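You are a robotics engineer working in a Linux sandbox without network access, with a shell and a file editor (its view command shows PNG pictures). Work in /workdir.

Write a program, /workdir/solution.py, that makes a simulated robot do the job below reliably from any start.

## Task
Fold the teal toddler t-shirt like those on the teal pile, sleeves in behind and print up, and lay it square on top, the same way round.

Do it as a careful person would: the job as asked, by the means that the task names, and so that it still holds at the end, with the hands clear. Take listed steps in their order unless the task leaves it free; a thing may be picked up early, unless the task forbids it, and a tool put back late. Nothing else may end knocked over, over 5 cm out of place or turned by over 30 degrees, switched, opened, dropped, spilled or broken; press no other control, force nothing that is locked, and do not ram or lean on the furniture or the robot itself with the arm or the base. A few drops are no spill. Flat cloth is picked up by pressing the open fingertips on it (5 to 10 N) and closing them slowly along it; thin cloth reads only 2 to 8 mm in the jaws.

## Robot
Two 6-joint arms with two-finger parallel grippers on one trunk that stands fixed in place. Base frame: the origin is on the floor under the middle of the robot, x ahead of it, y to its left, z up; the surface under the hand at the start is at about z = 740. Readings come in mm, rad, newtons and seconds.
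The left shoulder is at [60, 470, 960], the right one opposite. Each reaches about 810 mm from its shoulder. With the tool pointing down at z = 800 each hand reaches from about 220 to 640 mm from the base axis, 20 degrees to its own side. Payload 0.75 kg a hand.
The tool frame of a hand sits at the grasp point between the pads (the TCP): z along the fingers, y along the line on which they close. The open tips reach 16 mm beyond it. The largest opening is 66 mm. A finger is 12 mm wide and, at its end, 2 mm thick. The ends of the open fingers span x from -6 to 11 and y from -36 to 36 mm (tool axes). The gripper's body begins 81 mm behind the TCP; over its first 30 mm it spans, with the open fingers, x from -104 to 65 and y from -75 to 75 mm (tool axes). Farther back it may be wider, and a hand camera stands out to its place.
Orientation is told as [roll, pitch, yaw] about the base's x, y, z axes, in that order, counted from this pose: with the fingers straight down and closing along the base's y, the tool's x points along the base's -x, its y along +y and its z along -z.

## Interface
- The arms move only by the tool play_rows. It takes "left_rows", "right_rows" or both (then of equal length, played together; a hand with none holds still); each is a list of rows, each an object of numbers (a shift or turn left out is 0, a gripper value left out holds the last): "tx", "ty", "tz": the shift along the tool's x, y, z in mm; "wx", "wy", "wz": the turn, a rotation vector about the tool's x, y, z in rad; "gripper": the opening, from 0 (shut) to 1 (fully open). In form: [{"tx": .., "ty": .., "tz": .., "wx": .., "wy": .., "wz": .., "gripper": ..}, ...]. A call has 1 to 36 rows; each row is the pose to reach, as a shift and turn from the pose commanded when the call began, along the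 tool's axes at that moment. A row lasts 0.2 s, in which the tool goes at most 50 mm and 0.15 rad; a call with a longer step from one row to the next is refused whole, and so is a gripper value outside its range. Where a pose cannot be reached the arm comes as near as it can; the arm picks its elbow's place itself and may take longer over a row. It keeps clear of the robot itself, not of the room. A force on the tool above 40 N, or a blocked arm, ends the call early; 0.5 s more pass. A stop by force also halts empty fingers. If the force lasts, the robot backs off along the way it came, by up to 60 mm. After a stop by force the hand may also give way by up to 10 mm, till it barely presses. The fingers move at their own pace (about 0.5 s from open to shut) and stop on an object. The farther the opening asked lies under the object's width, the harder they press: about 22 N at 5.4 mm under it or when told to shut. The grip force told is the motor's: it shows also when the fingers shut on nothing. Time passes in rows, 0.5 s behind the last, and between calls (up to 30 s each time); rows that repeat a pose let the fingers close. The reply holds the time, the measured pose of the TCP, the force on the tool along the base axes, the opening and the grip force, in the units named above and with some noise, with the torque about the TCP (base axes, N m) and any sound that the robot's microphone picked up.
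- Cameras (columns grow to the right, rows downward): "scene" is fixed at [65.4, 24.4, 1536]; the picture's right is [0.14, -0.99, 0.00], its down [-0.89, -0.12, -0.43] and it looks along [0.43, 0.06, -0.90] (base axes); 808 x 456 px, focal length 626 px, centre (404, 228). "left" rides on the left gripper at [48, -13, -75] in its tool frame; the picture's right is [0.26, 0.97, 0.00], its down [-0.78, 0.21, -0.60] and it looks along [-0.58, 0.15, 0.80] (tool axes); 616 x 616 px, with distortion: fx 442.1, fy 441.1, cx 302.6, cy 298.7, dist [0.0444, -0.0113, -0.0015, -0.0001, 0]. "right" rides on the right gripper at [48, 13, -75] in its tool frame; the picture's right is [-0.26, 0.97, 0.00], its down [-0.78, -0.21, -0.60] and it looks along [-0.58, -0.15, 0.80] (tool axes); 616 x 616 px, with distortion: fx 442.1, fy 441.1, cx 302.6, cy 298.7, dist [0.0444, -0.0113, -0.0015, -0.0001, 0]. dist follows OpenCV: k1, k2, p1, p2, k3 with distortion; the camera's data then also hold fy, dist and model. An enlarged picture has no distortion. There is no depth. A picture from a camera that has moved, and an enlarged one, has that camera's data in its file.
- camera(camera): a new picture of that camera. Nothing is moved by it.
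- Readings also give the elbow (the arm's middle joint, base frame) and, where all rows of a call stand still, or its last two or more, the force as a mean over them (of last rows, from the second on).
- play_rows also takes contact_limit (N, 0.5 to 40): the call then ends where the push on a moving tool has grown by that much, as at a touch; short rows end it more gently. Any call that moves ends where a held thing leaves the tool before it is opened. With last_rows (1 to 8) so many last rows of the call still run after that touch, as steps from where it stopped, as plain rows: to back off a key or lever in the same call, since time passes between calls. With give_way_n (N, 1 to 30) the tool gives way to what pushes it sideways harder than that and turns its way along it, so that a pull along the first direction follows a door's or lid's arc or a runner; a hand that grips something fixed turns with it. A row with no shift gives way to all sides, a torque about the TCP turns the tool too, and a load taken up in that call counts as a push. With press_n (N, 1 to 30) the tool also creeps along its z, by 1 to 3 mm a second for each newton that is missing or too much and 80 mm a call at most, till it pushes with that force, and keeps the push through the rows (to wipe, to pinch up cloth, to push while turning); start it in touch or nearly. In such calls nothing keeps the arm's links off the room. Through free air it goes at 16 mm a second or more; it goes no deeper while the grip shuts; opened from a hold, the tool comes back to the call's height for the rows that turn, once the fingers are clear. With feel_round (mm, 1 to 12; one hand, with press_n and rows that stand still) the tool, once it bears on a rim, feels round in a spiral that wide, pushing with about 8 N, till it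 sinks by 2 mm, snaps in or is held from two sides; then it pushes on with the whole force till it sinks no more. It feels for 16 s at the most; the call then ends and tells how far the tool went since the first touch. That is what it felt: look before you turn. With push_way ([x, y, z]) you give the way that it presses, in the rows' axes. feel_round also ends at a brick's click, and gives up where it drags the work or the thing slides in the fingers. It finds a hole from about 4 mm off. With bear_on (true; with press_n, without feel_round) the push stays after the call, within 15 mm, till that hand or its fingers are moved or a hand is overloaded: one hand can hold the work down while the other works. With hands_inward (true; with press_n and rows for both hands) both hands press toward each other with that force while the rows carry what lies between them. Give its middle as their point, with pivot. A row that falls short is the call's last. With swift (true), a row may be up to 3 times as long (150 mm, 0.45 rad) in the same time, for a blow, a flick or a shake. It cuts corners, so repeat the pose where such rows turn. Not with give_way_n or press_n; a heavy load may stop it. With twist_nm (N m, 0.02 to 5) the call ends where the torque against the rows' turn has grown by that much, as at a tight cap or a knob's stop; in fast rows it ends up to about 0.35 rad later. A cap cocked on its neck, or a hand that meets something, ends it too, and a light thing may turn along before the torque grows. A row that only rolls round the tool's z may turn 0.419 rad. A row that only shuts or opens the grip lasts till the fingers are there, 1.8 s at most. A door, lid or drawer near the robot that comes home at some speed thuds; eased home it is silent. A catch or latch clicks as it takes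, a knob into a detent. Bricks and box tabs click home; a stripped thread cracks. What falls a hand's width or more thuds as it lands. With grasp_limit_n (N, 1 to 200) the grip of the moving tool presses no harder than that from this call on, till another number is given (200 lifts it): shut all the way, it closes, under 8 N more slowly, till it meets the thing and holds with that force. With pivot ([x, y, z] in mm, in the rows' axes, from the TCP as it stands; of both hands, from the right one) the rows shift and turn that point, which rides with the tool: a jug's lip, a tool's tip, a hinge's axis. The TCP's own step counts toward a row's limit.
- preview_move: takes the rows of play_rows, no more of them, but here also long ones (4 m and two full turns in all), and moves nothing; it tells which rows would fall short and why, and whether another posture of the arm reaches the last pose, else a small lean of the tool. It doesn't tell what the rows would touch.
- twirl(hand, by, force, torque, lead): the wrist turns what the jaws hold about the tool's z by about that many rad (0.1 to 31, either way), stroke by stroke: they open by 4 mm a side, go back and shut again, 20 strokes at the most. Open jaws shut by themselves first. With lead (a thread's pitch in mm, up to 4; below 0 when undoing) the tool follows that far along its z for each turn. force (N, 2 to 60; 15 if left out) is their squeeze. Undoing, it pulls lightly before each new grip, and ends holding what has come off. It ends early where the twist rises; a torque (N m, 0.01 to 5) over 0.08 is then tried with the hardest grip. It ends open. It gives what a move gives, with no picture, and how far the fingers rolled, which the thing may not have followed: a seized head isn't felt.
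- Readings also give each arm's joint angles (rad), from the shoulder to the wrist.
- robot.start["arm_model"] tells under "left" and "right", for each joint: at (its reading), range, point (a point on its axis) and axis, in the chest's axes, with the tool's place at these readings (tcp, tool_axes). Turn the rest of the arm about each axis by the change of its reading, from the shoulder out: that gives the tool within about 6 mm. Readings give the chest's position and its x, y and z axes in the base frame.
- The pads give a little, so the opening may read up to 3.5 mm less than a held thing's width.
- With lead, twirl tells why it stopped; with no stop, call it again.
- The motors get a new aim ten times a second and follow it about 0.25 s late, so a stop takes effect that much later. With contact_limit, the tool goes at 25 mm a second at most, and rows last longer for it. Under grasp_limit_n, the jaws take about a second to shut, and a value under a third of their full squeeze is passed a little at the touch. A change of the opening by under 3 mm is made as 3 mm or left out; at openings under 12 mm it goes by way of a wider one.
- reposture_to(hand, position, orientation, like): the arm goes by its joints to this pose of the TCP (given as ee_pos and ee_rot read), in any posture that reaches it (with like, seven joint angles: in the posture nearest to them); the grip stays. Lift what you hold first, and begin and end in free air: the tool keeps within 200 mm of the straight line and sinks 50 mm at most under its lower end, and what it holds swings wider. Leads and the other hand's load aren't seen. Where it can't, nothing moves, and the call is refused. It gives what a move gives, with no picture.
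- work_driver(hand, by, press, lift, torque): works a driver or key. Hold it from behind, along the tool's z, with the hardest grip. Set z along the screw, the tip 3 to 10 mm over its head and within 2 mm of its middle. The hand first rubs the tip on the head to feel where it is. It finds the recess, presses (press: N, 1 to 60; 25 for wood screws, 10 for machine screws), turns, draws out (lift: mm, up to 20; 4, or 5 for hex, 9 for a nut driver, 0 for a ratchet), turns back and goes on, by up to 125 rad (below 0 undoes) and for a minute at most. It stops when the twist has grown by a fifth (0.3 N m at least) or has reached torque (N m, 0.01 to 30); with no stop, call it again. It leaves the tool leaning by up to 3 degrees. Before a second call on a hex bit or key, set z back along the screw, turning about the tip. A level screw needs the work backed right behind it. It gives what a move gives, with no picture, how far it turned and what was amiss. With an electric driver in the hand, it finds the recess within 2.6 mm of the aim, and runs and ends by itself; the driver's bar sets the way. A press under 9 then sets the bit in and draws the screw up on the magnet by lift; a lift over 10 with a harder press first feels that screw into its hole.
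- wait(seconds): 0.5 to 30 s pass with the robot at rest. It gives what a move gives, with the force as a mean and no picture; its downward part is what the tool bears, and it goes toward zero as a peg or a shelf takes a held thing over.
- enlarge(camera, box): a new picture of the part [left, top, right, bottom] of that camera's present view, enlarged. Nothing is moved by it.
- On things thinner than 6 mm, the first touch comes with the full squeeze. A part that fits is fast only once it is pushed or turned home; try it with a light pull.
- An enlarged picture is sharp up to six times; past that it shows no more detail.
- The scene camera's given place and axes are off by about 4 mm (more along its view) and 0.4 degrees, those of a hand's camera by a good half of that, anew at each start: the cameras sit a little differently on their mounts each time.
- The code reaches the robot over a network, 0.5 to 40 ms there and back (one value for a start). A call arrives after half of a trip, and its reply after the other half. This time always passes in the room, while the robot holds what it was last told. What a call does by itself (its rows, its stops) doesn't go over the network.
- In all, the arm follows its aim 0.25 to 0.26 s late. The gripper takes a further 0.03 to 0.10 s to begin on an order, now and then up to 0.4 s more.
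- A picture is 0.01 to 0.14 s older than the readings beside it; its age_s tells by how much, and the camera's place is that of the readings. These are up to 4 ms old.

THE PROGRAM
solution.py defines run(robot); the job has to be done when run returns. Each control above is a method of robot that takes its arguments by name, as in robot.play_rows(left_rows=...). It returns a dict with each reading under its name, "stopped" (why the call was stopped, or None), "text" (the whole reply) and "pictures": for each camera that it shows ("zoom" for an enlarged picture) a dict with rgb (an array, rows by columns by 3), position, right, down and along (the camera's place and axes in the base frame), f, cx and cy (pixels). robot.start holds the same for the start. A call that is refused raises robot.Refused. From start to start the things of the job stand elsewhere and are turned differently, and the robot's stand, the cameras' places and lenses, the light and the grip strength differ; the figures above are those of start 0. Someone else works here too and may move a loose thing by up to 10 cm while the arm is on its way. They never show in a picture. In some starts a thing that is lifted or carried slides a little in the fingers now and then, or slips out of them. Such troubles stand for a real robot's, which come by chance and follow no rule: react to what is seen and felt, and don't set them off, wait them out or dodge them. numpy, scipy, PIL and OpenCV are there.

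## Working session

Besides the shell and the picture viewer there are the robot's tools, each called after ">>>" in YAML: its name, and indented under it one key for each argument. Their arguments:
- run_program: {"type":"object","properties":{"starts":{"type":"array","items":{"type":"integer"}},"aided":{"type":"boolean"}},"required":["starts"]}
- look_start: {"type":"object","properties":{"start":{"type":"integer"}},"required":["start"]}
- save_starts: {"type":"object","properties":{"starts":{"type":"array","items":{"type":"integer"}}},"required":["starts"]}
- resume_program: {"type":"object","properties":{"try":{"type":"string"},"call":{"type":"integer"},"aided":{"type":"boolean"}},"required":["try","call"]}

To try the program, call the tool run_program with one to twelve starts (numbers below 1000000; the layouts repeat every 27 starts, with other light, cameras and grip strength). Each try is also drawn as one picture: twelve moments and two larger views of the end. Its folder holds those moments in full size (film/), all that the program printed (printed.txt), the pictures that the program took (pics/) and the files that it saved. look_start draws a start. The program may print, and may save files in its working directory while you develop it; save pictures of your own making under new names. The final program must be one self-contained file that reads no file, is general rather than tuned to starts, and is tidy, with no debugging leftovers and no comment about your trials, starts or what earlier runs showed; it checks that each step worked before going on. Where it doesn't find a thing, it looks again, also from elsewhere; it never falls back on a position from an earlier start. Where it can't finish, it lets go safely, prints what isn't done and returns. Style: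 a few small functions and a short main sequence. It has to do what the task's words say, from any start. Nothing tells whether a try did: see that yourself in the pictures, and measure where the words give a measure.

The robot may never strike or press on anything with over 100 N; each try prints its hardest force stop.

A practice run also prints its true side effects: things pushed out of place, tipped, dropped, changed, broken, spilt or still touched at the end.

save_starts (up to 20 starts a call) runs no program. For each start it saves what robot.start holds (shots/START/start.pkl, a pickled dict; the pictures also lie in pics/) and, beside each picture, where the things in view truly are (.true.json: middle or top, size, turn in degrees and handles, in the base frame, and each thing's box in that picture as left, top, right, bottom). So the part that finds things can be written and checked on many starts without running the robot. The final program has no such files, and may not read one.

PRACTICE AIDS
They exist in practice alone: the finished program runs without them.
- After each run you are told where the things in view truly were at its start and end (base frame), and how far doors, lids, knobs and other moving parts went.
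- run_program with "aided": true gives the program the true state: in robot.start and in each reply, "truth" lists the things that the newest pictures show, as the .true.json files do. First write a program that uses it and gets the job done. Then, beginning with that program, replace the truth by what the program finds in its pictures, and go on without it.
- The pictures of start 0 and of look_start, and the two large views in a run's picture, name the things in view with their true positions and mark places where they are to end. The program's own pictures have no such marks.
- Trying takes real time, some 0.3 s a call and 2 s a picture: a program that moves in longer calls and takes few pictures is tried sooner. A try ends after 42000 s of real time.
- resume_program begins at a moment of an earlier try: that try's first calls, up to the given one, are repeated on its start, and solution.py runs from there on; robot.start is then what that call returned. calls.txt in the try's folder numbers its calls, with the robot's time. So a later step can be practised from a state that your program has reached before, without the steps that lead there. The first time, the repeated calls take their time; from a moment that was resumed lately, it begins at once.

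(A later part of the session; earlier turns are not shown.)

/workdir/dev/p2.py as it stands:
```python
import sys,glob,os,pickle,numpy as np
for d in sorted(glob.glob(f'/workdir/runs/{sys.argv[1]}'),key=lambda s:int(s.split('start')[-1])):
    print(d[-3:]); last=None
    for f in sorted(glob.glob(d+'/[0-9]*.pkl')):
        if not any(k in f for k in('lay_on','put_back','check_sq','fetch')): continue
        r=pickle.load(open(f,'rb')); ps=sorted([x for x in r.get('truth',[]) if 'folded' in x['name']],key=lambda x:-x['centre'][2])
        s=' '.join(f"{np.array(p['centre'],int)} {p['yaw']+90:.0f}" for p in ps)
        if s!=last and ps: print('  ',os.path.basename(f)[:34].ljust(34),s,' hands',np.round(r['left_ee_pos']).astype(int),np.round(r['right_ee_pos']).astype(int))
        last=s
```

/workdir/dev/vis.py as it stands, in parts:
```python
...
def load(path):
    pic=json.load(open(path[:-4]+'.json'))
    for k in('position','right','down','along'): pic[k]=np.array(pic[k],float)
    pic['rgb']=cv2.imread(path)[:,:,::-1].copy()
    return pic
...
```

```bash
cd /workdir && cut -c1-260 runs/035_start247/log.txt | sed -n '/fold_in_half/,$p' | head -190
```

```text
#71 pic scene fold_in_half.see teal t:[425.0, 11.0, 748.0],None c=[[233.0, -17.0, 752.0], [245.0, 40.0, 759.0]] n=[602.0, 13.0, 742.0] folded:[357.0, -430.0, 770.0],-92.0 folded:[363.0, -425.0, 750.0],-95.0
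   find shirt with both sleeves in [0.99 1.  ] exp [504.   2.] 0 -> [504.   2.] 0.2 size [389. 170.]
   edge -0.9
   edge 3.6
   edge -2.1
   edge 0.8
#72 t=108.4 fold_in_half.pinch L [582  77 762] e=[ 0 -1  5] F=[-12   9   4] g=40.5/0 R [579 -71 762] e=[-1 -3  5] F=[-13  -8   4] g=39.4/0  
#73 pic scene fold_in_half.pinch.check_unmoved teal t:[425.0, 11.0, 748.0],None c=[[233.0, -17.0, 752.0], [245.0, 40.0, 759.0]] n=[602.0, 13.0, 742.0] folded:[363.0, -425.0, 750.0],-95.0 folded:[357.0, -430.0, 770.0],-92.0
   find shirt with both sleeves in [0.89 1.  ] exp [504.   2.] 0 -> [504.   2.] -0.1 size [389. 171.]
#74 pic left fold_in_half.pinch
   edge 10.5
   edge 2.4
#75 pic right fold_in_half.pinch
   edge -6.8
   edge 1.0
#76 t=110.6 fold_in_half.pinch L [579  94 727] e=[ 2 -6 15] F=[-4  3  8] g=40.2/0 R [576 -67 727] e=[ 6  4 22] F=[-14 -11  14] g=39.7/0  
#77 t=111.5 fold_in_half.pinch.press_lightly L [579  94 723] e=[ 2 -6 19] F=[-17  10  15] g=40.2/0  
#78 t=113.3 fold_in_half.pinch L [564  80 723] e=[16  0 19] F=[18 -6  9] g=5.4/5 R [561 -53 727] e=[17 -1 23] F=[18  8 11] g=6.8/5  
TROUBLE fold_in_half.carry.carry stopped in row 8 (right hand): the held thing left the tool; the commanded pose is now the measured one
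#81 t=116.0 fold_in_half.carry.carry L [503  78 890] e=[ 38   4 -89] F=[-5  2  0] g=5.1/4 R [502 -55 890] e=[ 36  -6 -91] F=[-6 -5 -1] g=0.0/18 stopped in row 8 (right hand): the held thing left the tool; the commanded pose is now the measured one 
#82 t=117.9 let_go L [541  82 890] e=[ -4   3 -21] F=[-3  2 -6] g=30.0/0 R [538 -61 890] e=[ -3  -3 -21] F=[ 0  0 -6] g=30.0/0  
#84 pic scene fold_in_half.see teal t:[436.0, 17.0, 747.0],None c=[[248.0, -21.0, 752.0], [259.0, 32.0, 759.0]] n=[610.0, 32.0, 742.0] folded:[357.0, -430.0, 770.0],-92.0 folded:[363.0, -425.0, 750.0],-95.0
   find shirt with both sleeves in [1. 1.] exp [504.   2.] 0 -> [513.  12.] 3.6 size [383. 171.]
   edge 0.8
   edge -2.4
   edge -6.4
   edge 2.6
#85 t=123.7 fold_in_half.pinch L [577  93 762] e=[0 3 7] F=[-17  11   3] g=40.0/0 R [592 -53 762] e=[ 2 -2  9] F=[-21 -14   4] g=38.9/0  
#86 pic scene fold_in_half.pinch.check_unmoved teal t:[436.0, 17.0, 747.0],None c=[[248.0, -21.0, 752.0], [259.0, 32.0, 759.0]] n=[610.0, 32.0, 742.0] folded:[363.0, -425.0, 750.0],-95.0 folded:[357.0, -430.0, 770.0],-92.0
   find shirt with both sleeves in [0.9 1. ] exp [513.  12.] 4 -> [513.  11.] 3.3 size [383. 172.]
#87 pic left fold_in_half.pinch
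   edge 10.5
   edge 0.7
#88 pic right fold_in_half.pinch
   edge -12.4
   edge -0.3
#89 t=125.9 fold_in_half.pinch L [573 106 727] e=[ 1 -3 15] F=[-16   9  11] g=40.0/0 R [584 -44 727] e=[ 9  5 22] F=[14  9  9] g=38.9/0  
#90 t=126.8 fold_in_half.pinch.press_lightly R [584 -44 723] e=[10  6 26] F=[16 10 11] g=39.2/1  
#91 t=127.8 fold_in_half.pinch.press_lightly L [573 106 723] e=[ 2 -4 18] F=[-19  10  13] g=39.7/0  
#92 t=130.0 fold_in_half.pinch L [558  92 723] e=[15  0 19] F=[15 -5  9] g=4.3/33 R [568 -31 723] e=[18  0 27] F=[19  9  9] g=3.5/33  
#95 t=133.1 fold_in_half.carry.carry L [502  89 890] e=[ -3   4 -19] F=[-3  1 -7] g=4.3/33 R [509 -36 890] e=[ -1   0 -18] F=[13 10 -4] g=3.5/33  
#96 pic scene fold_in_half teal t:[419.0, 16.0, 790.0],None c=[[254.0, -25.0, 752.0], [263.0, 29.0, 759.0]] n=[487.0, 29.0, 881.0] folded:[363.0, -425.0, 750.0],-95.0 folded:[357.0, -430.0, 770.0],-92.0
   edge -13.9
   edge 1.9
   edge -1.4
#97 t=135.7 fold_in_half.carry.carry L [370  82 862] e=[ 1  3 -9] F=[ 13 -12  -4] g=4.1/34 R [373 -44 862] e=[  1  -3 -13] F=[14 13 -3] g=3.5/33  
#98 snap c=[[255.0, -26.0, 752.0], [263.0, 28.0, 759.0]] n=[338.0, 12.0, 840.0]
#99 t=138.5 fold_in_half.carry.carry L [262  76 762] e=[ 6 -2  9] F=[ 2 -1  5] g=4.1/33 R [263 -50 762] e=[7 3 8] F=[4 2 4] g=3.5/33  
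#100 snap c=[[246.0, -30.0, 749.0], [253.0, 32.0, 756.0]] n=[233.0, 11.0, 748.0]
#101 t=140.9 fold_in_half.release L [240  93 827] e=[  0   4 -12] F=[-2  2 -6] g=22.1/0 R [243 -70 827] e=[  0  -3 -11] F=[ 2  2 -8] g=21.3/0  
#102 t=142.7 fold_in_half.release.let_go L [240  93 890] e=[ -1   3 -12] F=[-1  2 -8] g=30.0/0 R [243 -70 890] e=[ -2  -5 -13] F=[ 0 -2 -8] g=30.5/0  
#105 pic scene turn_round.see teal t:[324.0, 9.0, 754.0],None c=[[239.0, -40.0, 750.0], [249.0, 33.0, 755.0]] n=[226.0, 6.0, 745.0] folded:[357.0, -430.0, 770.0],-92.0 folded:[363.0, -425.0, 750.0],-95.0
   motif 1099
   find folded shirt [1. 1.] exp [323.   5.] -177 -> [321.   0.] -177.2 size [190. 186.]
#106 t=147.7 turn_round.slide L [328  63 775] e=[3 1 8] F=[-6  7  4] g=49.1/0 R [334 -61 775] e=[ 3  1 10] F=[-2 -1  5] g=48.3/0  
#107 pic scene turn_round.slide.check_unmoved teal t:[324.0, 9.0, 754.0],None c=[[239.0, -40.0, 750.0], [249.0, 33.0, 755.0]] n=[226.0, 6.0, 745.0] folded:[363.0, -425.0, 750.0],-95.0 folded:[357.0, -430.0, 770.0],-92.0
   motif 992
   find folded shirt [0.66 1.  ] exp [321.   0.] -177 -> [321.   0.] -178.0 size [188. 186.]
#108 t=149.5 turn_round.slide L [330  68 730] e=[  7 -10  21] F=[-1  0 17] g=49.4/1 R [337 -67 730] e=[ 5 11 23] F=[-5 -3 20] g=48.3/0  
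#109 t=152.2 turn_round.slide L [410  62 830] e=[ -5   3 -19] F=[-2  1 -6] g=49.1/0 R [410 -62 830] e=[ -4  -4 -17] F=[-1 -1 -6] g=48.3/0  
#111 pic scene turn_round.turn_round.see teal t:[397.0, 9.0, 753.0],None c=[[310.0, -38.0, 749.0], [322.0, 34.0, 755.0]] n=[299.0, 7.0, 746.0] folded:[357.0, -430.0, 770.0],-92.0 folded:[363.0, -425.0, 750.0],-95.0
   motif 1090
   find folded shirt [1. 1.] exp [400.   0.] 180 -> [394.  -1.] 182.2 size [188. 187.]
#112 t=158.1 turn_round.turn_round.slide L [348  46 775] e=[ 7  1 10] F=[-1  2  4] g=49.1/0 R [441 -48 775] e=[ 3 -1  8] F=[-19 -17   2] g=50.2/0  
#113 pic scene turn_round.turn_round.slide.check_unmoved teal t:[397.0, 9.0, 753.0],None c=[[310.0, -38.0, 749.0], [322.0, 34.0, 755.0]] n=[299.0, 7.0, 746.0] folded:[363.0, -425.0, 750.0],-95.0 folded:[357.0, -430.0, 770.0],-92.0
   motif 1014
   find folded shirt [0.77 1.  ] exp [394.  -1.] 182 -> [393.  -2.] 181.5 size [187. 185.]
#114 t=160.3 turn_round.turn_round.slide L [346  52 729] e=[ 9 -7 18] F=[ 3 -2 10] g=49.1/0 R [446 -49 729] e=[ 5  8 24] F=[ 1  3 16] g=50.0/0  
#115 t=165.1 turn_round.turn_round.slide L [490  41 830] e=[ -3   4 -24] F=[-2  3 -7] g=49.1/0 R [397 -53 830] e=[ -2  -5 -16] F=[-2 -2 -7] g=50.2/0  
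#117 pic scene turn_round.turn_round.see teal t:[459.0, -7.0, 752.0],None c=[[415.0, 81.0, 750.0], [485.0, 64.0, 753.0]] n=[459.0, 92.0, 746.0] folded:[357.0, -430.0, 770.0],-92.0 folded:[363.0, -425.0, 750.0],-95.0
   motif 1082
   find folded shirt [1. 1.] exp [444.  -6.] 93 -> [461. -13.] 90.5 size [194. 186.]
#118 t=170.7 turn_round.turn_round.slide L [416  34 775] e=[1 3 8] F=[-7  8  3] g=50.2/0 R [507 -61 775] e=[ 3  0 13] F=[3 3 3] g=50.2/0  
#119 pic scene turn_round.turn_round.slide.check_unmoved teal t:[459.0, -7.0, 752.0],None c=[[415.0, 81.0, 750.0], [485.0, 64.0, 753.0]] n=[459.0, 92.0, 746.0] folded:[363.0, -425.0, 750.0],-95.0 folded:[357.0, -430.0, 770.0],-92.0
   motif 1098
   find folded shirt [0.7 1. ] exp [461. -13.] 91 -> [460. -12.] 89.3 size [198. 187.]
#120 t=172.4 turn_round.turn_round.slide L [414  40 729] e=[ 5 -6 18] F=[ 3 -4 11] g=50.2/0 R [512 -63 729] e=[ 6  8 26] F=[14 10 16] g=50.2/0  
#121 t=177.0 turn_round.turn_round.slide L [538  36 830] e=[ -3   4 -23] F=[-4  3 -6] g=50.2/0 R [448 -60 830] e=[ -3  -4 -18] F=[-1 -1 -7] g=48.9/0  
#123 pic scene turn_round.turn_round.see teal t:[502.0, -9.0, 752.0],None c=[[590.0, 36.0, 750.0], [578.0, -27.0, 758.0]] n=[602.0, -3.0, 752.0] folded:[357.0, -430.0, 770.0],-92.0 folded:[363.0, -425.0, 750.0],-95.0
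   motif 1070
   find folded shirt [1. 1.] exp [493. -12.] 4 -> [507. -15.] 5.4 size [197. 183.]
#124 pic scene bring.see teal t:[502.0, -9.0, 752.0],None c=[[590.0, 36.0, 750.0], [578.0, -27.0, 758.0]] n=[602.0, -3.0, 752.0] folded:[357.0, -430.0, 770.0],-92.0 folded:[363.0, -425.0, 750.0],-95.0
   motif 1091
   find folded shirt [1. 1.] exp [507. -15.] 5 -> [507. -15.] 5.6 size [197. 182.]
#125 t=183.3 bring.slide L [486  46 775] e=[5 0 9] F=[1 0 3] g=50.2/0 R [498 -78 775] e=[ 4  0 11] F=[-1 -1  3] g=48.9/0  
#126 pic scene bring.slide.check_unmoved teal t:[502.0, -9.0, 752.0],None c=[[590.0, 36.0, 750.0], [578.0, -27.0, 758.0]] n=[602.0, -3.0, 752.0] folded:[363.0, -425.0, 750.0],-95.0 folded:[357.0, -430.0, 770.0],-92.0
   motif 1156
   find folded shirt [0.68 1.  ] exp [507. -15.] 6 -> [507. -13.] 7.5 size [198. 181.]
#127 t=185.0 bring.slide L [488  51 729] e=[ 5 -8 22] F=[ 6 -5 12] g=50.5/2 R [501 -83 729] e=[ 5  8 24] F=[-10  -5  13] g=48.6/0  
#128 t=187.8 bring.slide L [564  55 830] e=[ -6   3 -24] F=[-4  3 -7] g=50.2/0 R [572 -69 830] e=[  0  -1 -11] F=[-10  -6  -3] g=48.9/0  
#130 pic scene bring.see teal t:[572.0, 2.0, 753.0],None c=[[661.0, 41.0, 750.0], [648.0, -15.0, 760.0]] n=[673.0, 4.0, 752.0] folded:[357.0, -430.0, 770.0],-92.0 folded:[363.0, -425.0, 750.0],-95.0
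   motif 1058
   find folded shirt [1. 1.] exp [583.  -6.] 4 -> [578.  -4.] 4.3 size [195. 178.]
#131 t=193.1 fetch.spot.spot_pile.look_down R [ 327 -418  890] e=[-2  1  1] F=[-12  -1  -1] g=65.9/0  
#132 pic right fetch.spot.spot_pile.look_down teal t:[572.0, 2.0, 753.0],None c=[[661.0, 41.0, 750.0], [648.0, -15.0, 760.0]] n=[673.0, 4.0, 752.0] folded:[357.0, -430.0, 770.0],-92.0 folded:[363.0, -425.0, 750.0],-95.0
   motif 1447
   find pile [0.83 1.  ] exp [ 357. -422.] -7 -> [ 358. -423.] -7.1 size [179. 167.]
#134 t=198.8 fetch.push.push_pile R [ 351 -544  750] e=[5 4 3] F=[ 2 -1  5] g=65.9/0  
#135 t=206.5 fetch.push.push_pile R [ 347 -146  890] e=[ -1  -3 -10] F=[ 4  5 -4] g=65.9/0  
#136 t=208.7 fetch.push.push_pile R [ 347 -146  890] e=[-1 -1 -8] F=[ 5  6 -4] g=65.9/0  
#138 pic scene fetch.see teal t:[572.0, 2.0, 753.0],None c=[[661.0, 41.0, 750.0], [648.0, -15.0, 760.0]] n=[673.0, 4.0, 752.0] folded:[327.0, -24.0, 770.0],-79.0 folded:[334.0, -30.0, 750.0],-81.0
   motif 1289
   find pile [1. 1.] exp [331. -22.] 4 -> [329. -39.] 10.6 size [179. 173.]
#140 pic scene lay_on_pile.see teal t:[572.0, 2.0, 753.0],None c=[[661.0, 41.0, 750.0], [648.0, -15.0, 760.0]] n=[673.0, 4.0, 752.0] folded:[327.0, -24.0, 770.0],-79.0 folded:[334.0, -30.0, 750.0],-81.0
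   motif 1286
   find pile [1. 1.] exp [329. -39.] 11 -> [329. -39.] 10.6 size [178. 173.]
#141 pic scene lay_on_pile.see teal t:[572.0, 2.0, 753.0],None c=[[661.0, 41.0, 750.0], [648.0, -15.0, 760.0]] n=[673.0, 4.0, 752.0] folded:[327.0, -24.0, 770.0],-79.0 folded:[334.0, -30.0, 750.0],-81.0
   motif 1031
   find folded shirt [1. 1.] exp [578.  -4.] 4 -> [578.  -4.] 4.1 size [195. 177.]
   edge -1.0
   edge -1.4
   edge 0.7
   edge -3.2
#142 t=214.4 lay_on_pile.pinch L [499  59 774] e=[0 3 8] F=[-11   9   3] g=41.0/0 R [510 -78 774] e=[ 3  0 10] F=[-6 -4  4] g=39.7/0  
#143 pic scene lay_on_pile.pinch.check_unmoved teal t:[572.0, 2.0, 753.0],None c=[[661.0, 41.0, 750.0], [648.0, -15.0, 760.0]] n=[673.0, 4.0, 752.0] folded:[334.0, -30.0, 750.0],-81.0 folded:[327.0, -24.0, 770.0],-79.0
   motif 851
   find folded shirt [0.63 1.  ] exp [578.  -4.] 4 -> [577. -10.] 2.5 size [196. 191.]
#144 pic left lay_on_pile.pinch
   edge 12.3
   edge 2.6
#145 pic right lay_on_pile.pinch
   edge -9.8
   edge -0.5
#146 t=216.9 lay_on_pile.pinch L [495  72 727] e=[ 3 -3 16] F=[-10   9  11] g=41.3/1 R [508 -72 727] e=[ 6  2 22] F=[-10  -9  16] g=40.2/1  
#147 t=218.6 lay_on_pile.pinch L [515  74 727] e=[ 1 -8 17] F=[-17  11   9] g=7.8/11 R [528 -71 727] e=[ 5  8 23] F=[-15 -10  13] g=7.3/28  
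#150 t=222.0 lay_on_pile.carry.carry L [384  58 823] e=[  1   2 -11] F=[ 14 -14  -5] g=7.0/10 R [416 -87 823] e=[ -1   1 -11] F=[13 12 -4] g=7.0/26  
#151 snap c=[[516.0, 57.0, 750.0], [518.0, -15.0, 756.0]] n=[535.0, 16.0, 748.0]
#152 t=224.0 lay_on_pile.carry.carry L [271  37 803] e=[ 4  2 -8] F=[  9 -13  -4] g=7.3/10 R [ 303 -108  803] e=[ 3  0 -5] F=[ 9 10 -5] g=7.0/26  
#153 pic scene lay_on_pile teal t:[347.0, -25.0, 793.0],None c=[[428.0, 37.0, 782.0], [431.0, -34.0, 794.0]] n=[439.0, -7.0, 786.0] folded:[327.0, -24.0, 770.0],-79.0 folded:[334.0, -30.0, 750.0],-81.0
   motif 1350
   top [25. -4.]
#154 t=225.0 lay_on_pile.carry.carry L [249  34 799] e=[ 5  2 -6] F=[  8 -14  -5] g=7.3/10 R [ 281 -110  799] e=[ 4  0 -3] F=[ 9 10 -3] g=7.0/27  
#155 snap c=[[408.0, 34.0, 790.0], [409.0, -37.0, 795.0]] n=[417.0, -10.0, 788.0]
#156 t=227.9 lay_on_pile.release L [221  34 864] e=[  0   7 -14] F=[ 0  3 -7] g=25.1/0 R [ 255 -120  864] e=[ 0 -3 -9] F=[-1 -1 -8] g=25.1/0  
#157 t=229.5 lay_on_pile.release.let_go L [221  34 890] e=[ -1   6 -14] F=[ 0  2 -8] g=30.2/0 R [ 255 -120  890] e=[ -1  -4 -11] F=[-1  0 -8] g=30.0/0  
#160 pic scene check_square.see teal t:[322.0, -29.0, 792.0],None c=[[409.0, 34.0, 790.0], [409.0, -38.0, 796.0]] n=[411.0, -16.0, 790.0] folded:[327.0, -24.0, 770.0],-79.0 folded:[334.0, -30.0, 750.0],-81.0
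   motif 1056
   find pile with the shirt on it [1. 1.] exp [329. -39.] 11 -> [333. -31.] 11.3 size [186. 189.]
#161 t=235.1 put_back.spot.spot_pile.look_down R [299 -45 890] e=[ 1 -3  4] F=[-13 -17  -2] g=64.0/0  
#162 pic right put_back.spot.spot_pile.look_down teal t:[322.0, -29.0, 792.0],None c=[[409.0, 34.0, 790.0], [409.0, -38.0, 796.0]] n=[411.0, -16.0, 790.0] folded:[327.0, -24.0, 770.0],-79.0 folded:[334.0, -30.0, 750.0],-81.0
   motif 1289
   find pile with the shirt on it [0.64 0.99] exp [329. -39.] 11 -> [329. -25.] 6.1 size [191. 184.]
#164 t=244.3 put_back.push.push_pile L [316  94 750] e=[ 5 -3  8] F=[ 3 -2  4] g=64.0/0  
#165 t=250.6 put_back.push.push_pile L [337 -50 890] e=[1 2 5] F=[-14  26  -5] g=64.0/0  
#167 t=256.6 put_back.spot.spot_pile.look_down R [ 310 -176  890] e=[-1 -1  5] F=[-10 -10  -1] g=63.7/0  
#168 pic right put_back.spot.spot_pile.look_down teal t:[331.0, -169.0, 792.0],None c=[[427.0, -119.0, 791.0], [415.0, -192.0, 796.0]] n=[421.0, -172.0, 790.0] folded:[336.0, -163.0, 770.0],-89.0 folded:[345.0, -147.0, 750.0],-84.0
   motif 1271
   find pile with the shirt on it [0.62 0.99] exp [ 340. -175.] 1 -> [ 337. -161.] -3.4 size [191. 191.]
#170 t=262.4 put_back.push.push_pile R [330 -40 750] e=[5 3 9] F=[3 5 4] g=63.7/0  
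#171 t=270.2 put_back.push.push_pile R [ 359 -298  890] e=[-2  0 -4] F=[ 6  4 -4] g=63.7/0  
#172 t=271.7 put_back.spot.spot_pile.look_down R [ 328 -420  890] e=[1 3 0] F=[-12   0  -1] g=63.7/0  
#173 pic right put_back.spot.spot_pile.look_down teal t:[334.0, -430.0, 792.0],None c=[[439.0, -402.0, 791.0], [412.0, -470.0, 796.0]] n=[422.0, -452.0, 790.0] folded:[341.0, -425.0, 770.0],-102.0 folded:[351.0, -416.0, 750.0],-96.0
   motif 1229
   find pile with the shirt on it [0.66 1.  ] exp [ 358. -423.] -7 -> [ 345. -422.] -14.5 size [190. 186.]
#174 t=273.4 let_go L [340 400 950] e=[ 0 -1 -3] F=[ 6  0 -1] g=30.0/0 R [ 328 -420  890] e=[1 2 0] F=[-11   1  -1] g=29.7/0  
```

```bash
cd /workdir && python3 dev/g.py 035 all '*lay_on_pile.see*:-1,*snap.lay_on_pile.mid*,*s_lay_on_pile:-1,*check_square*' 8 240 170 && python3 dev/p2.py '035*' | cut -c1-140 | head -120
```

```text
243
   126_r_fetch.spot.spot_pile.look_do [ 361 -340  770] -18 [ 367 -334  750] -19  hands [343 400 962] [ 338 -346  907]
   132_s_fetch.see.pkl                [338 -29 770] 5 [350 -33 750] 4  hands [341 401 962] [ 343 -401  962]
   147_s_lay_on_pile.pkl              [311 -32 770] 5 [350 -33 750] 4  hands [279  38 808] [ 295 -117  812]
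   164_r_put_back.spot.spot_pile.look [ 306 -152  770] -10 [ 347 -142  750] -12  hands [342 402 960] [ 336 -174  908]
   169_r_put_back.spot.spot_pile.look [ 359 -301  770] 5 [ 398 -282  750] 3  hands [340 402 961] [ 355 -308  904]
244
   146_r_fetch.spot.spot_pile.look_do [ 320 -409  770] -4 [ 325 -404  750] -6  hands [340 401 962] [ 298 -404  903]
   152_s_fetch.see.pkl                [344  -7 770] 4 [350 -16 750] 3  hands [339 401 963] [ 343 -400  958]
   182_r_put_back.spot.spot_pile.look [ 335 -174  770] -6 [ 347 -169  750] -5  hands [342 402 963] [ 306 -174  906]
   187_r_put_back.spot.spot_pile.look [ 329 -406  770] -6 [ 340 -401  750] -6  hands [340 402 963] [ 306 -402  905]
245
   111_r_fetch.spot.spot_pile.look_do [ 424 -363  770] 11 [ 429 -354  750] 8  hands [343 399 964] [ 398 -375  905]
   117_s_fetch.see.pkl                [345 -50 770] 15 [353 -53 750] 14  hands [341 400 965] [ 343 -400  961]
   133_s_lay_on_pile.pkl              [293 -72 770] 22 [341 -57 750] 15  hands [289  16 808] [ 335 -130  811]
   140_s_check_square.see.pkl         [293 -72 770] 22  hands [340 400 960] [ 338 -400  956]
   150_r_put_back.spot.spot_pile.look [ 329 -176  770] 23  hands [344 404 962] [ 336 -182  907]
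   155_r_put_back.spot.spot_pile.look [ 385 -373  770] 14  hands [342 404 963] [ 398 -373  906]
246
   112_r_fetch.spot.spot_pile.look_do [ 339 -520  770] 29 [ 339 -513  750] 27  hands [340 400 963] [ 320 -548  908]
   118_s_fetch.see.pkl                [313 -24 770] 1 [314 -32 750] 1  hands [339 400 964] [ 344 -399  963]
   133_s_lay_on_pile.pkl              [287 -23 770] 0 [313 -32 750] 1  hands [268  60 812] [ 274 -116  810]
   150_r_put_back.spot.spot_pile.look [ 291 -176  770] 10 [ 310 -134  750] 4  hands [340 403 960] [ 299 -180  907]
   157_r_put_back.spot.spot_pile.look [ 335 -383  776] 208  hands [339 403 960] [ 293 -201  906]
   159_r_put_back.spot.spot_pile.look [ 335 -383  776] 208 [ 446 -698  750] 119  hands [339 403 960] [ 405 -392 1045]
   168_r_put_back.spot.spot_pile.look [ 322 -498  776] 216 [ 446 -698  750] 119  hands [339 403 960] [ 330 -544  905]
247
   132_r_fetch.spot.spot_pile.look_do [ 357 -430  770] -2 [ 363 -425  750] -5  hands [344 401 963] [ 332 -418  906]
   138_s_fetch.see.pkl                [327 -24 770] 11 [334 -30 750] 9  hands [342 402 964] [ 342 -400  964]
   168_r_put_back.spot.spot_pile.look [ 336 -163  770] 1 [ 345 -147  750] 6  hands [342 401 962] [ 316 -176  910]
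   173_r_put_back.spot.spot_pile.look [ 341 -425  770] -12 [ 351 -416  750] -6  hands [341 402 962] [ 335 -418  905]
248
   111_r_fetch.spot.spot_pile.look_do [ 454 -430  770] 9 [ 459 -420  750] 6  hands [344 399 960] [ 426 -418  905]
   117_s_fetch.see.pkl                [335 -55 770] 19 [343 -59 750] 18  hands [343 400 961] [ 342 -399  963]
   133_s_lay_on_pile.pkl              [294 -72 770] 21 [343 -60 750] 18  hands [275  11 810] [ 333 -152  812]
   150_r_put_back.spot.spot_pile.look [ 326 -174  770] 14 [ 374 -157  750] 12  hands [341 400 960] [ 328 -184  908]
   155_r_put_back.spot.spot_pile.look [ 415 -417  770] 7 [ 459 -406  750] 7  hands [340 400 961] [ 427 -417  906]
249
   113_r_fetch.spot.spot_pile.look_do [ 439 -407  770] 28 [ 440 -399  750] 26  hands [341 402 961] [ 415 -420  907]
   119_s_fetch.see.pkl                [325 -53 770] 23 [332 -57 750] 22  hands [340 403 962] [ 343 -400  962]
   134_s_lay_on_pile.pkl              [286 -69 770] 23 [332 -57 750] 21  hands [268   3 817] [ 323 -144  813]
   141_s_check_square.see.pkl         [286 -69 770] 23 [332 -57 750] 22  hands [337 400 959] [ 337 -402  961]
   151_r_put_back.spot.spot_pile.look [ 327 -164  770] 23 [340 -77 750] 22  hands [344 402 964] [ 322 -187  907]
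   156_r_put_back.spot.spot_pile.look [ 468 -389  763] 52 [ 402 -265  750] 53  hands [343 402 965] [ 413 -418  907]
   161_r_put_back.spot.spot_pile.look [ 409 -426  763] 25 [ 402 -265  750] 53  hands [343 402 966] [ 404 -432  899]
250
   128_r_fetch.spot.spot_pile.look_do [ 484 -386  770] 31 [ 484 -378  750] 30  hands [343 402 962] [ 460 -404  906]
   134_s_fetch.see.pkl                [340 -49 770] 20 [349 -51 750] 19  hands [342 403 963] [ 344 -400  963]
   157_s_check_square.see.pkl         [340 -49 770] 20  hands [338 401 960] [ 337 -402  959]
   165_r_put_back.spot.spot_pile.look [ 384 -170  770] 23  hands [342 402 962] [ 359 -186  909]
   170_r_put_back.spot.spot_pile.look [ 424 -263  770] 29  hands [341 402 962] [ 396 -289  908]
251
   111_r_fetch.spot.spot_pile.look_do [ 369 -359  770] 4 [ 374 -353  750] 1  hands [343 400 963] [ 342 -370  906]
   117_s_fetch.see.pkl                [340 -29 770] 11 [346 -33 750] 11  hands [342 401 964] [ 341 -400  963]
   134_l_snap.lay_on_pile.pinch.pkl   [340 -29 770] 11  hands [504  90 754] [540 -66 759]
   139_s_lay_on_pile.pkl              [316 -35 770] 12  hands [274  51 809] [ 314 -119  812]
   154_r_put_back.spot.spot_pile.look [ 328 -169  770] 13  hands [342 402 963] [ 326 -177  906]
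   159_r_put_back.spot.spot_pile.look [ 365 -356  770] 11 [ 390 -297  750] 11  hands [341 402 963] [ 345 -367  911]
252
   115_r_put_back.spot.spot_pile.look [ 471 -405  770] 18 [ 474 -391  750] 16  hands [342 400 963] [ 448 -421  906]
253
   119_r_fetch.spot.spot_pile.look_do [ 440 -383  770] 16 [ 443 -372  750] 14  hands [341 402 964] [ 406 -379  905]
   125_s_fetch.see.pkl                [332 -45 770] 23 [342 -50 750] 19  hands [340 403 964] [ 342 -400  961]
   140_s_snap.lay_on_pile.mid.pkl     [326 -46 770] 22 [342 -50 750] 19  hands [376  52 825] [425 -96 825]
   142_s_lay_on_pile.pkl              [316 -49 770] 21 [342 -50 750] 19  hands [273   7 814] [ 322 -141  813]
   149_s_check_square.see.pkl         [316 -49 770] 21  hands [339 400 963] [ 339 -399  957]
   157_r_put_back.spot.spot_pile.look [ 366 -159  772] 25 [351 -76 750] 22  hands [343 402 961] [ 341 -182  909]
   162_r_put_back.spot.spot_pile.look [ 490 -331  768] 45 [ 429 -258  750] 46  hands [342 402 961] [ 407 -377  905]
   167_r_put_back.spot.spot_pile.look [ 418 -409  766] 41 [ 382 -301  750] 26  hands [341 402 962] [ 397 -391  897]
254
   140_r_fetch.spot.spot_pile.look_do [ 446 -387  770] -6 [ 451 -383  750] -9  hands [343 399 959] [ 422 -380  906]
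   146_s_fetch.see.pkl                [345 -52 770] 23 [356 -55 750] 20  hands [342 399 961] [ 342 -401  962]
   176_r_put_back.spot.spot_pile.look [ 378 -182  770] 8 [ 390 -173  750] 8  hands [343 400 960] [ 358 -178  908]
   181_r_put_back.spot.spot_pile.look [ 433 -386  770] -8 [ 446 -381  750] -8  hands [342 400 960] [ 422 -380  906]
```

View /workdir/m.png

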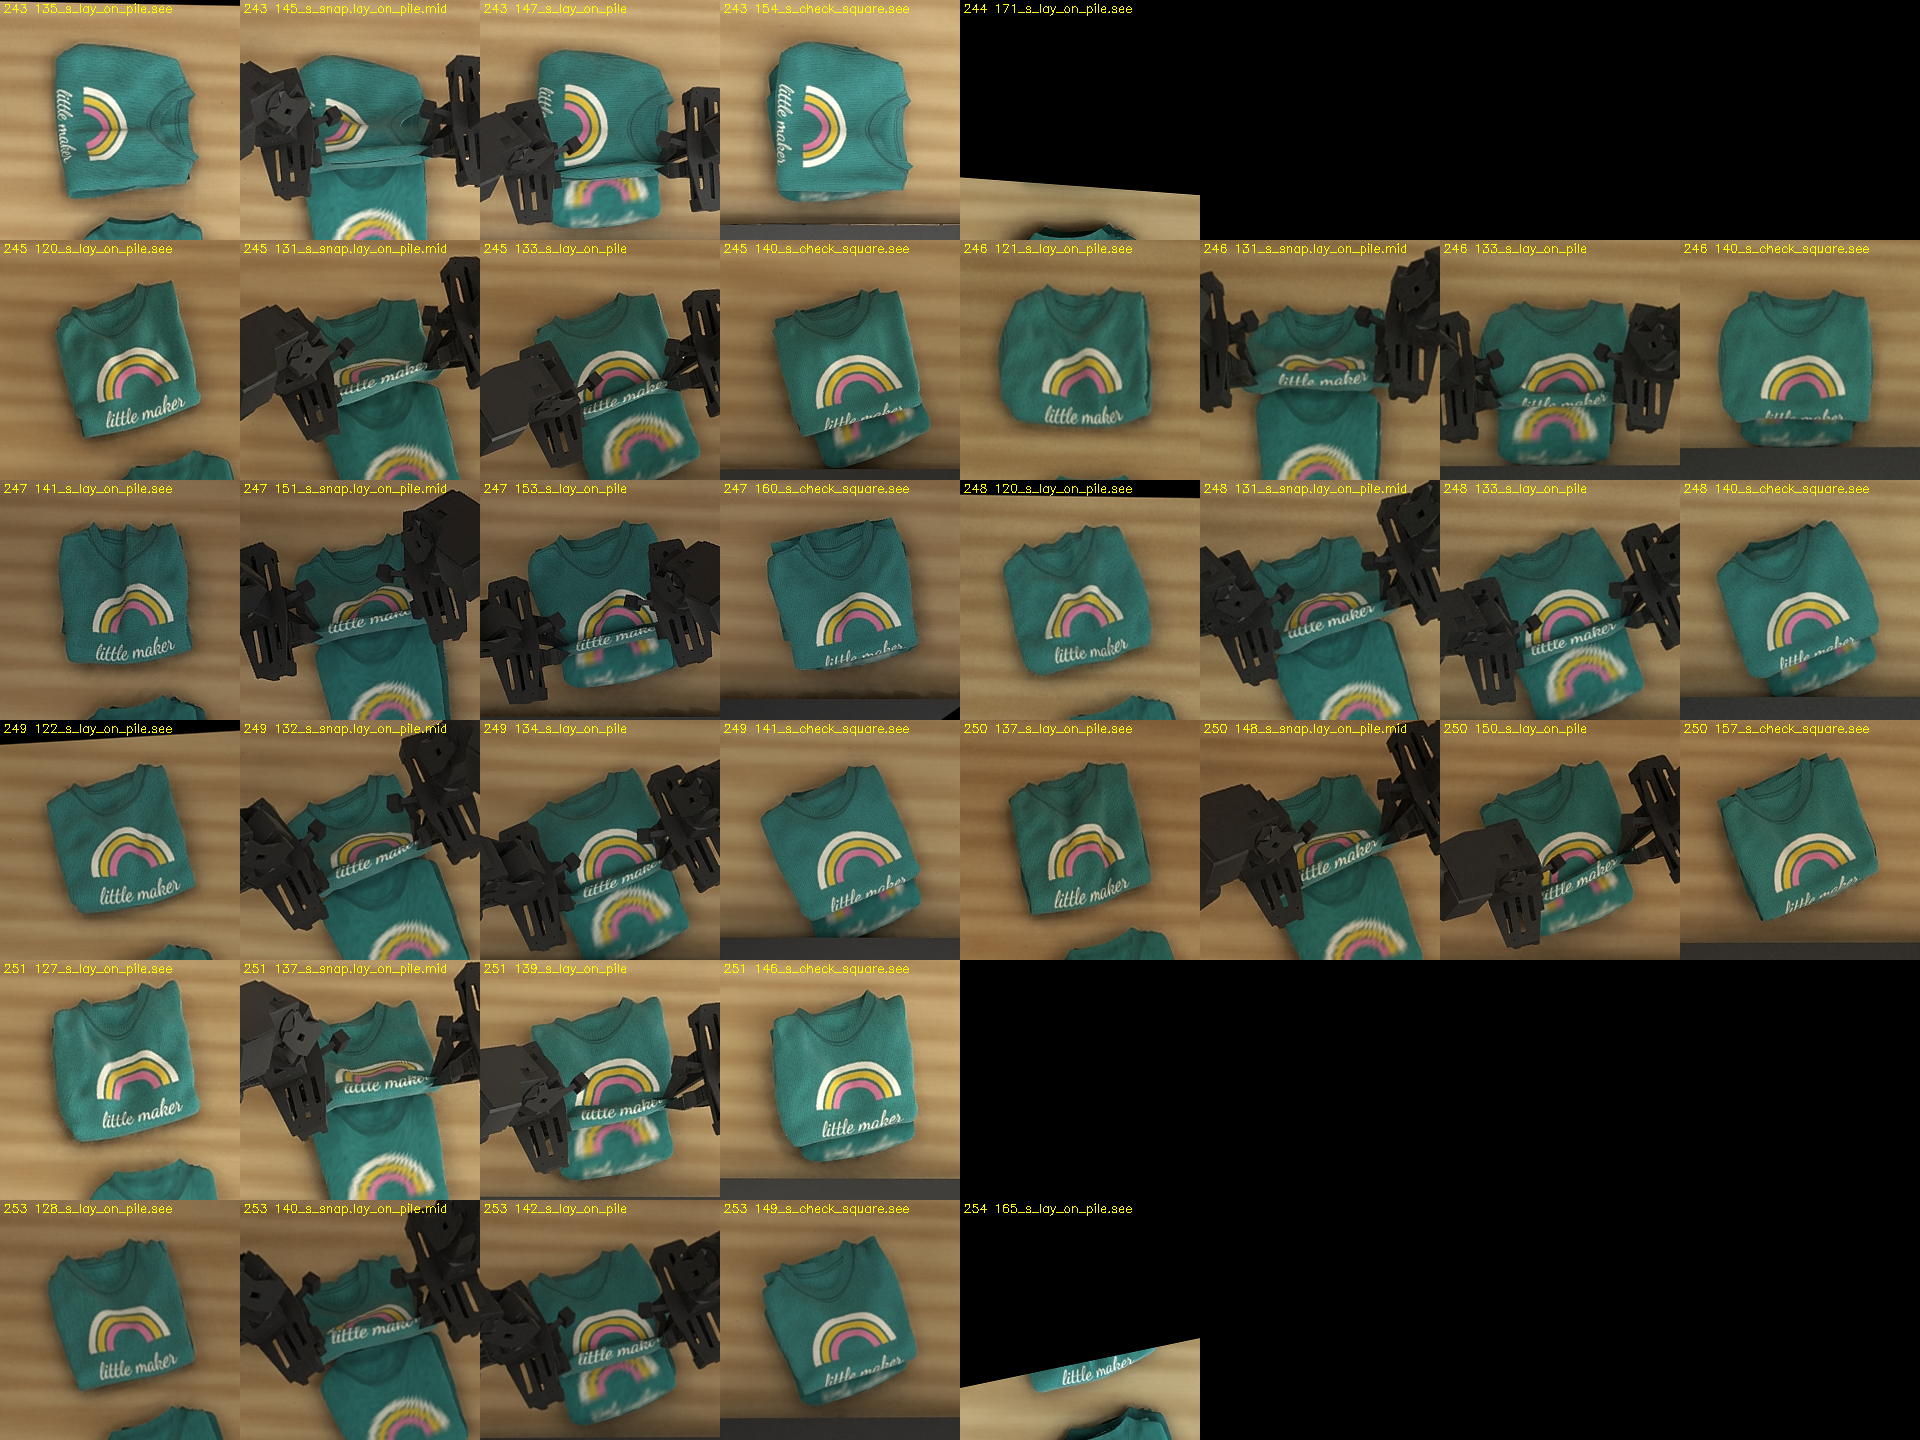

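```bash
cd /workdir && python3 dev/fin.py '035*' check_square; cat dev/dry2.py dev/dry3.py; cat > dev/view1.py <<'E'
import glob,pickle,numpy as np,os
out=[]
for d in glob.glob('/workdir/runs/*_start*'):
    fs=sorted(glob.glob(d+'/0*_s_*.pkl'))
    if not fs: continue
    try: p=pickle.load(open(fs[0],'rb'))['pic']
    except Exception: continue
    P=np.array([[x,0,745.] for x in range(150,1100,5)])-p['position']; z=P@np.array(p['along'])
    r=p['cy']+p['f']*(P@np.array(p['down']))/z
    xs=np.arange(150,1100,5)[(r>0)&(r<456)]
    out.append((xs.max(),xs.min(),int(d.split('start')[-1])))
out=sorted(set(out)); print(len(out)); print(out[:30]); print(np.percentile([o[0] for o in out],[0,5,10,25,50,75,100]), np.percentile([o[1] for o in out],[0,50,75,90,95,100]))
E
python3 dev/view1.py
```

```text
035_start243
  154_s_check_square.see.pkl   pile [311.0, -32.0, 770.0] 5 | 192x172 yaw  -6 far   7 near -15 L -19 R   9 top 813 neck [  -9. -107.]
035_start244

035_start245
  140_s_check_square.see.pkl   pile [293.0, -72.0, 770.0] 22 | 172x175 yaw -10 far  29 near -59 L  -6 R  -4 top 810 neck [126. -13.]
035_start246
  140_s_check_square.see.pkl   pile [287.0, -23.0, 770.0] 0 | 179x167 yaw  -4 far  18 near -38 L -13 R  12 top 809 neck [111.  -6.]
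035_start247
  160_s_check_square.see.pkl   pile [327.0, -24.0, 770.0] 11 | 181x176 yaw   1 far  -4 near -13 L  -4 R   1 top 814 neck [84. -8.]
035_start248
  140_s_check_square.see.pkl   pile [294.0, -72.0, 770.0] 21 | 165x180 yaw  -0 far  15 near -50 L   8 R  -3 top 808 neck [117.   6.]
035_start249
  141_s_check_square.see.pkl   pile [286.0, -69.0, 770.0] 23 | 170x171 yaw   1 far  20 near -49 L -10 R   1 top 812 neck [122.  -9.]
035_start250
  157_s_check_square.see.pkl   pile [340.0, -49.0, 770.0] 20 | 182x172 yaw   2 far -10 near  -7 L   3 R  -5 top 812 neck [82.  9.]
035_start251
  146_s_check_square.see.pkl   pile [316.0, -35.0, 770.0] 12 | 172x178 yaw  -3 far   6 near -33 L   2 R  -5 top 812 neck [116.  -2.]
035_start252

035_start253
  149_s_check_square.see.pkl   pile [316.0, -49.0, 770.0] 21 | 182x168 yaw  -2 far   2 near -20 L -18 R   6 top 811 neck [93. -8.]
035_start254

import sys; sys.path.insert(0,'/workdir/dev')
from kin import Check
exec(open('/workdir/dev/clean.py').read())
import pickle
L={0:(236,116,-8,377,-301,-14),1:(228,58,2,320,-409,-4),2:(249,50,-2,424,-363,11),3:(230,-40,-4,339,-520,29),4:(237,18,3,357,-430,-2),5:(234,72,-6,454,-430,9),6:(210,6,-9,439,-407,28),7:(260,71,18,421,-275,32),8:(218,102,-11,368,-359,4),9:(248,148,-22,463,-377,20),10:(252,-24,20,440,-383,16),11:(232,106,3,446,-387,-6),12:(214,-91,11,394,-474,-3),13:(255,14,0,333,-415,15),
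 20:(260,5,-22,470,-520,-20),21:(260,75,22,340,-270,-20),22:(262,-140,22,470,-500,32),23:(255,220,-22,400,-290,0)}
def where():
    f=sys._getframe(2); n=[]
    while f:
        c=f.f_code.co_name
        if c not in('attempt','run','move','play','fold_and_stack') and c[0]!='<': n.append(c)
        f=f.f_back
    return '.'.join(n[::-1])
class R:
    Refused=KeyError
    def __init__(s,k): s.start=pickle.load(open(f'/workdir/shots/{k%14}/start.pkl','rb'))
def play(s,plan):
    w=where(); S.t+=.5+.2*len(plan); S.n+=1
    for ways in plan:
        for h,q in ways.items():
            r=row(s.aim[h],q); assert np.linalg.norm([r['tx'],r['ty'],r['tz']])<50 and np.linalg.norm([r['wx'],r['wy'],r['wz']])<.15
        s.aim.update(ways); [S.c.note(h+' lean',-np.degrees(np.arccos(min(1,-a.axes[2,2])))+40,f'{S.n}{w}') for h,a in ways.items()]; S.c.row({h:(a.tip,a.axes) for h,a in s.aim.items()},f'{S.n}{w}')
_felt=Arms.felt; Arms.felt=lambda s,h:s.aim[h]._replace(tip=s.aim[h].tip-14*UP,opening=max(s.aim[h].opening,3)) if hasattr(s,'aim') else _felt(s,h)
Arms.play=play; Arms.picture=lambda s,c:None; Arms.lag=lambda s,h:np.array([0,0,-10. if s.aim[h].tip[2]<748 else 0])
Arms.pressing=lambda s,h:12; check_held=lambda *a:None; edge_offset=lambda *a:0; find_collar=lambda *a:None
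class Plan:
    def __init__(s,*a): pass
    def rim(s): pass
def find(p,shape,e,*a):
    if shape in(PILE,FULL_PILE) if 0 else shape.name.startswith('pile'):
        if not S.p: e=Frame(S.l[3:5],S.l[5]); S.p=1
    elif not S.s: e=Frame(Frame(S.l[:2],S.l[2]).at(287,0),S.l[2]); S.s=1
    return Found(shape,e,np.ones(2),1,Rim(np.zeros((1,2)),None))
print_top=lambda *a:np.array([33.,0])
class S: pass
ALL=0; ONLY=None
for a in sys.argv[1:]: exec(a)
for k,l in L.items():
    if ONLY is not None and k!=ONLY: continue
    S.l=l; S.t=S.n=S.p=S.s=0; S.c=Check(); run(R(k))
    print(k,round(S.t),{k:v for k,v in S.c.worst.items() if v[0]<(15 if 'table' in k or 'plate' in k else 14 if 'q5min' in k else 2 if 'q2' in k else 4.7)})
if ALL: print(S.c.worst)
src=open('/workdir/dev/dry2.py').read()
src=src.replace("S.c.row({h:","S.by.setdefault(w,Check()).row({h:(a.tip,a.axes) for h,a in s.aim.items()},S.n); S.c.row({h:").replace("S.l=l;","S.by={}; S.l=l;")
import sys; sys.argv=['x','ONLY='+sys.argv[1]]
exec(src)
for w,c in S.by.items():
    if 'park' not in w: print(w,{k:v[0] for k,v in c.worst.items() if v[0]<25})
104
[(np.int64(485), np.int64(150), 192), (np.int64(495), np.int64(150), 66), (np.int64(495), np.int64(150), 244), (np.int64(515), np.int64(150), 108), (np.int64(515), np.int64(150), 199), (np.int64(520), np.int64(150), 91), (np.int64(525), np.int64(150), 82), (np.int64(525), np.int64(150), 197), (np.int64(525), np.int64(150), 222), (np.int64(525), np.int64(150), 254), (np.int64(535), np.int64(150), 193), (np.int64(535), np.int64(150), 227), (np.int64(545), np.int64(150), 164), (np.int64(565), np.int64(150), 224), (np.int64(585), np.int64(150), 85), (np.int64(590), np.int64(150), 92), (np.int64(620), np.int64(150), 38), (np.int64(645), np.int64(150), 118), (np.int64(650), np.int64(150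), 189), (np.int64(665), np.int64(150), 32), (np.int64(675), np.int64(150), 64), (np.int64(680), np.int64(150), 88), (np.int64(680), np.int64(150), 89), (np.int64(680), np.int64(150), 220), (np.int64(690), np.int64(150), 34), (np.int64(690), np.int64(150), 116), (np.int64(690), np.int64(150), 217), (np.int64(695), np.int64(150), 168), (np.int64(700), np.int64(150), 86), (np.int64(700), np.int64(150), 141)]
[ 485.    520.75  535.    690.    760.    860.   1095.  ] [150. 150. 150. 150. 150. 150.]
```

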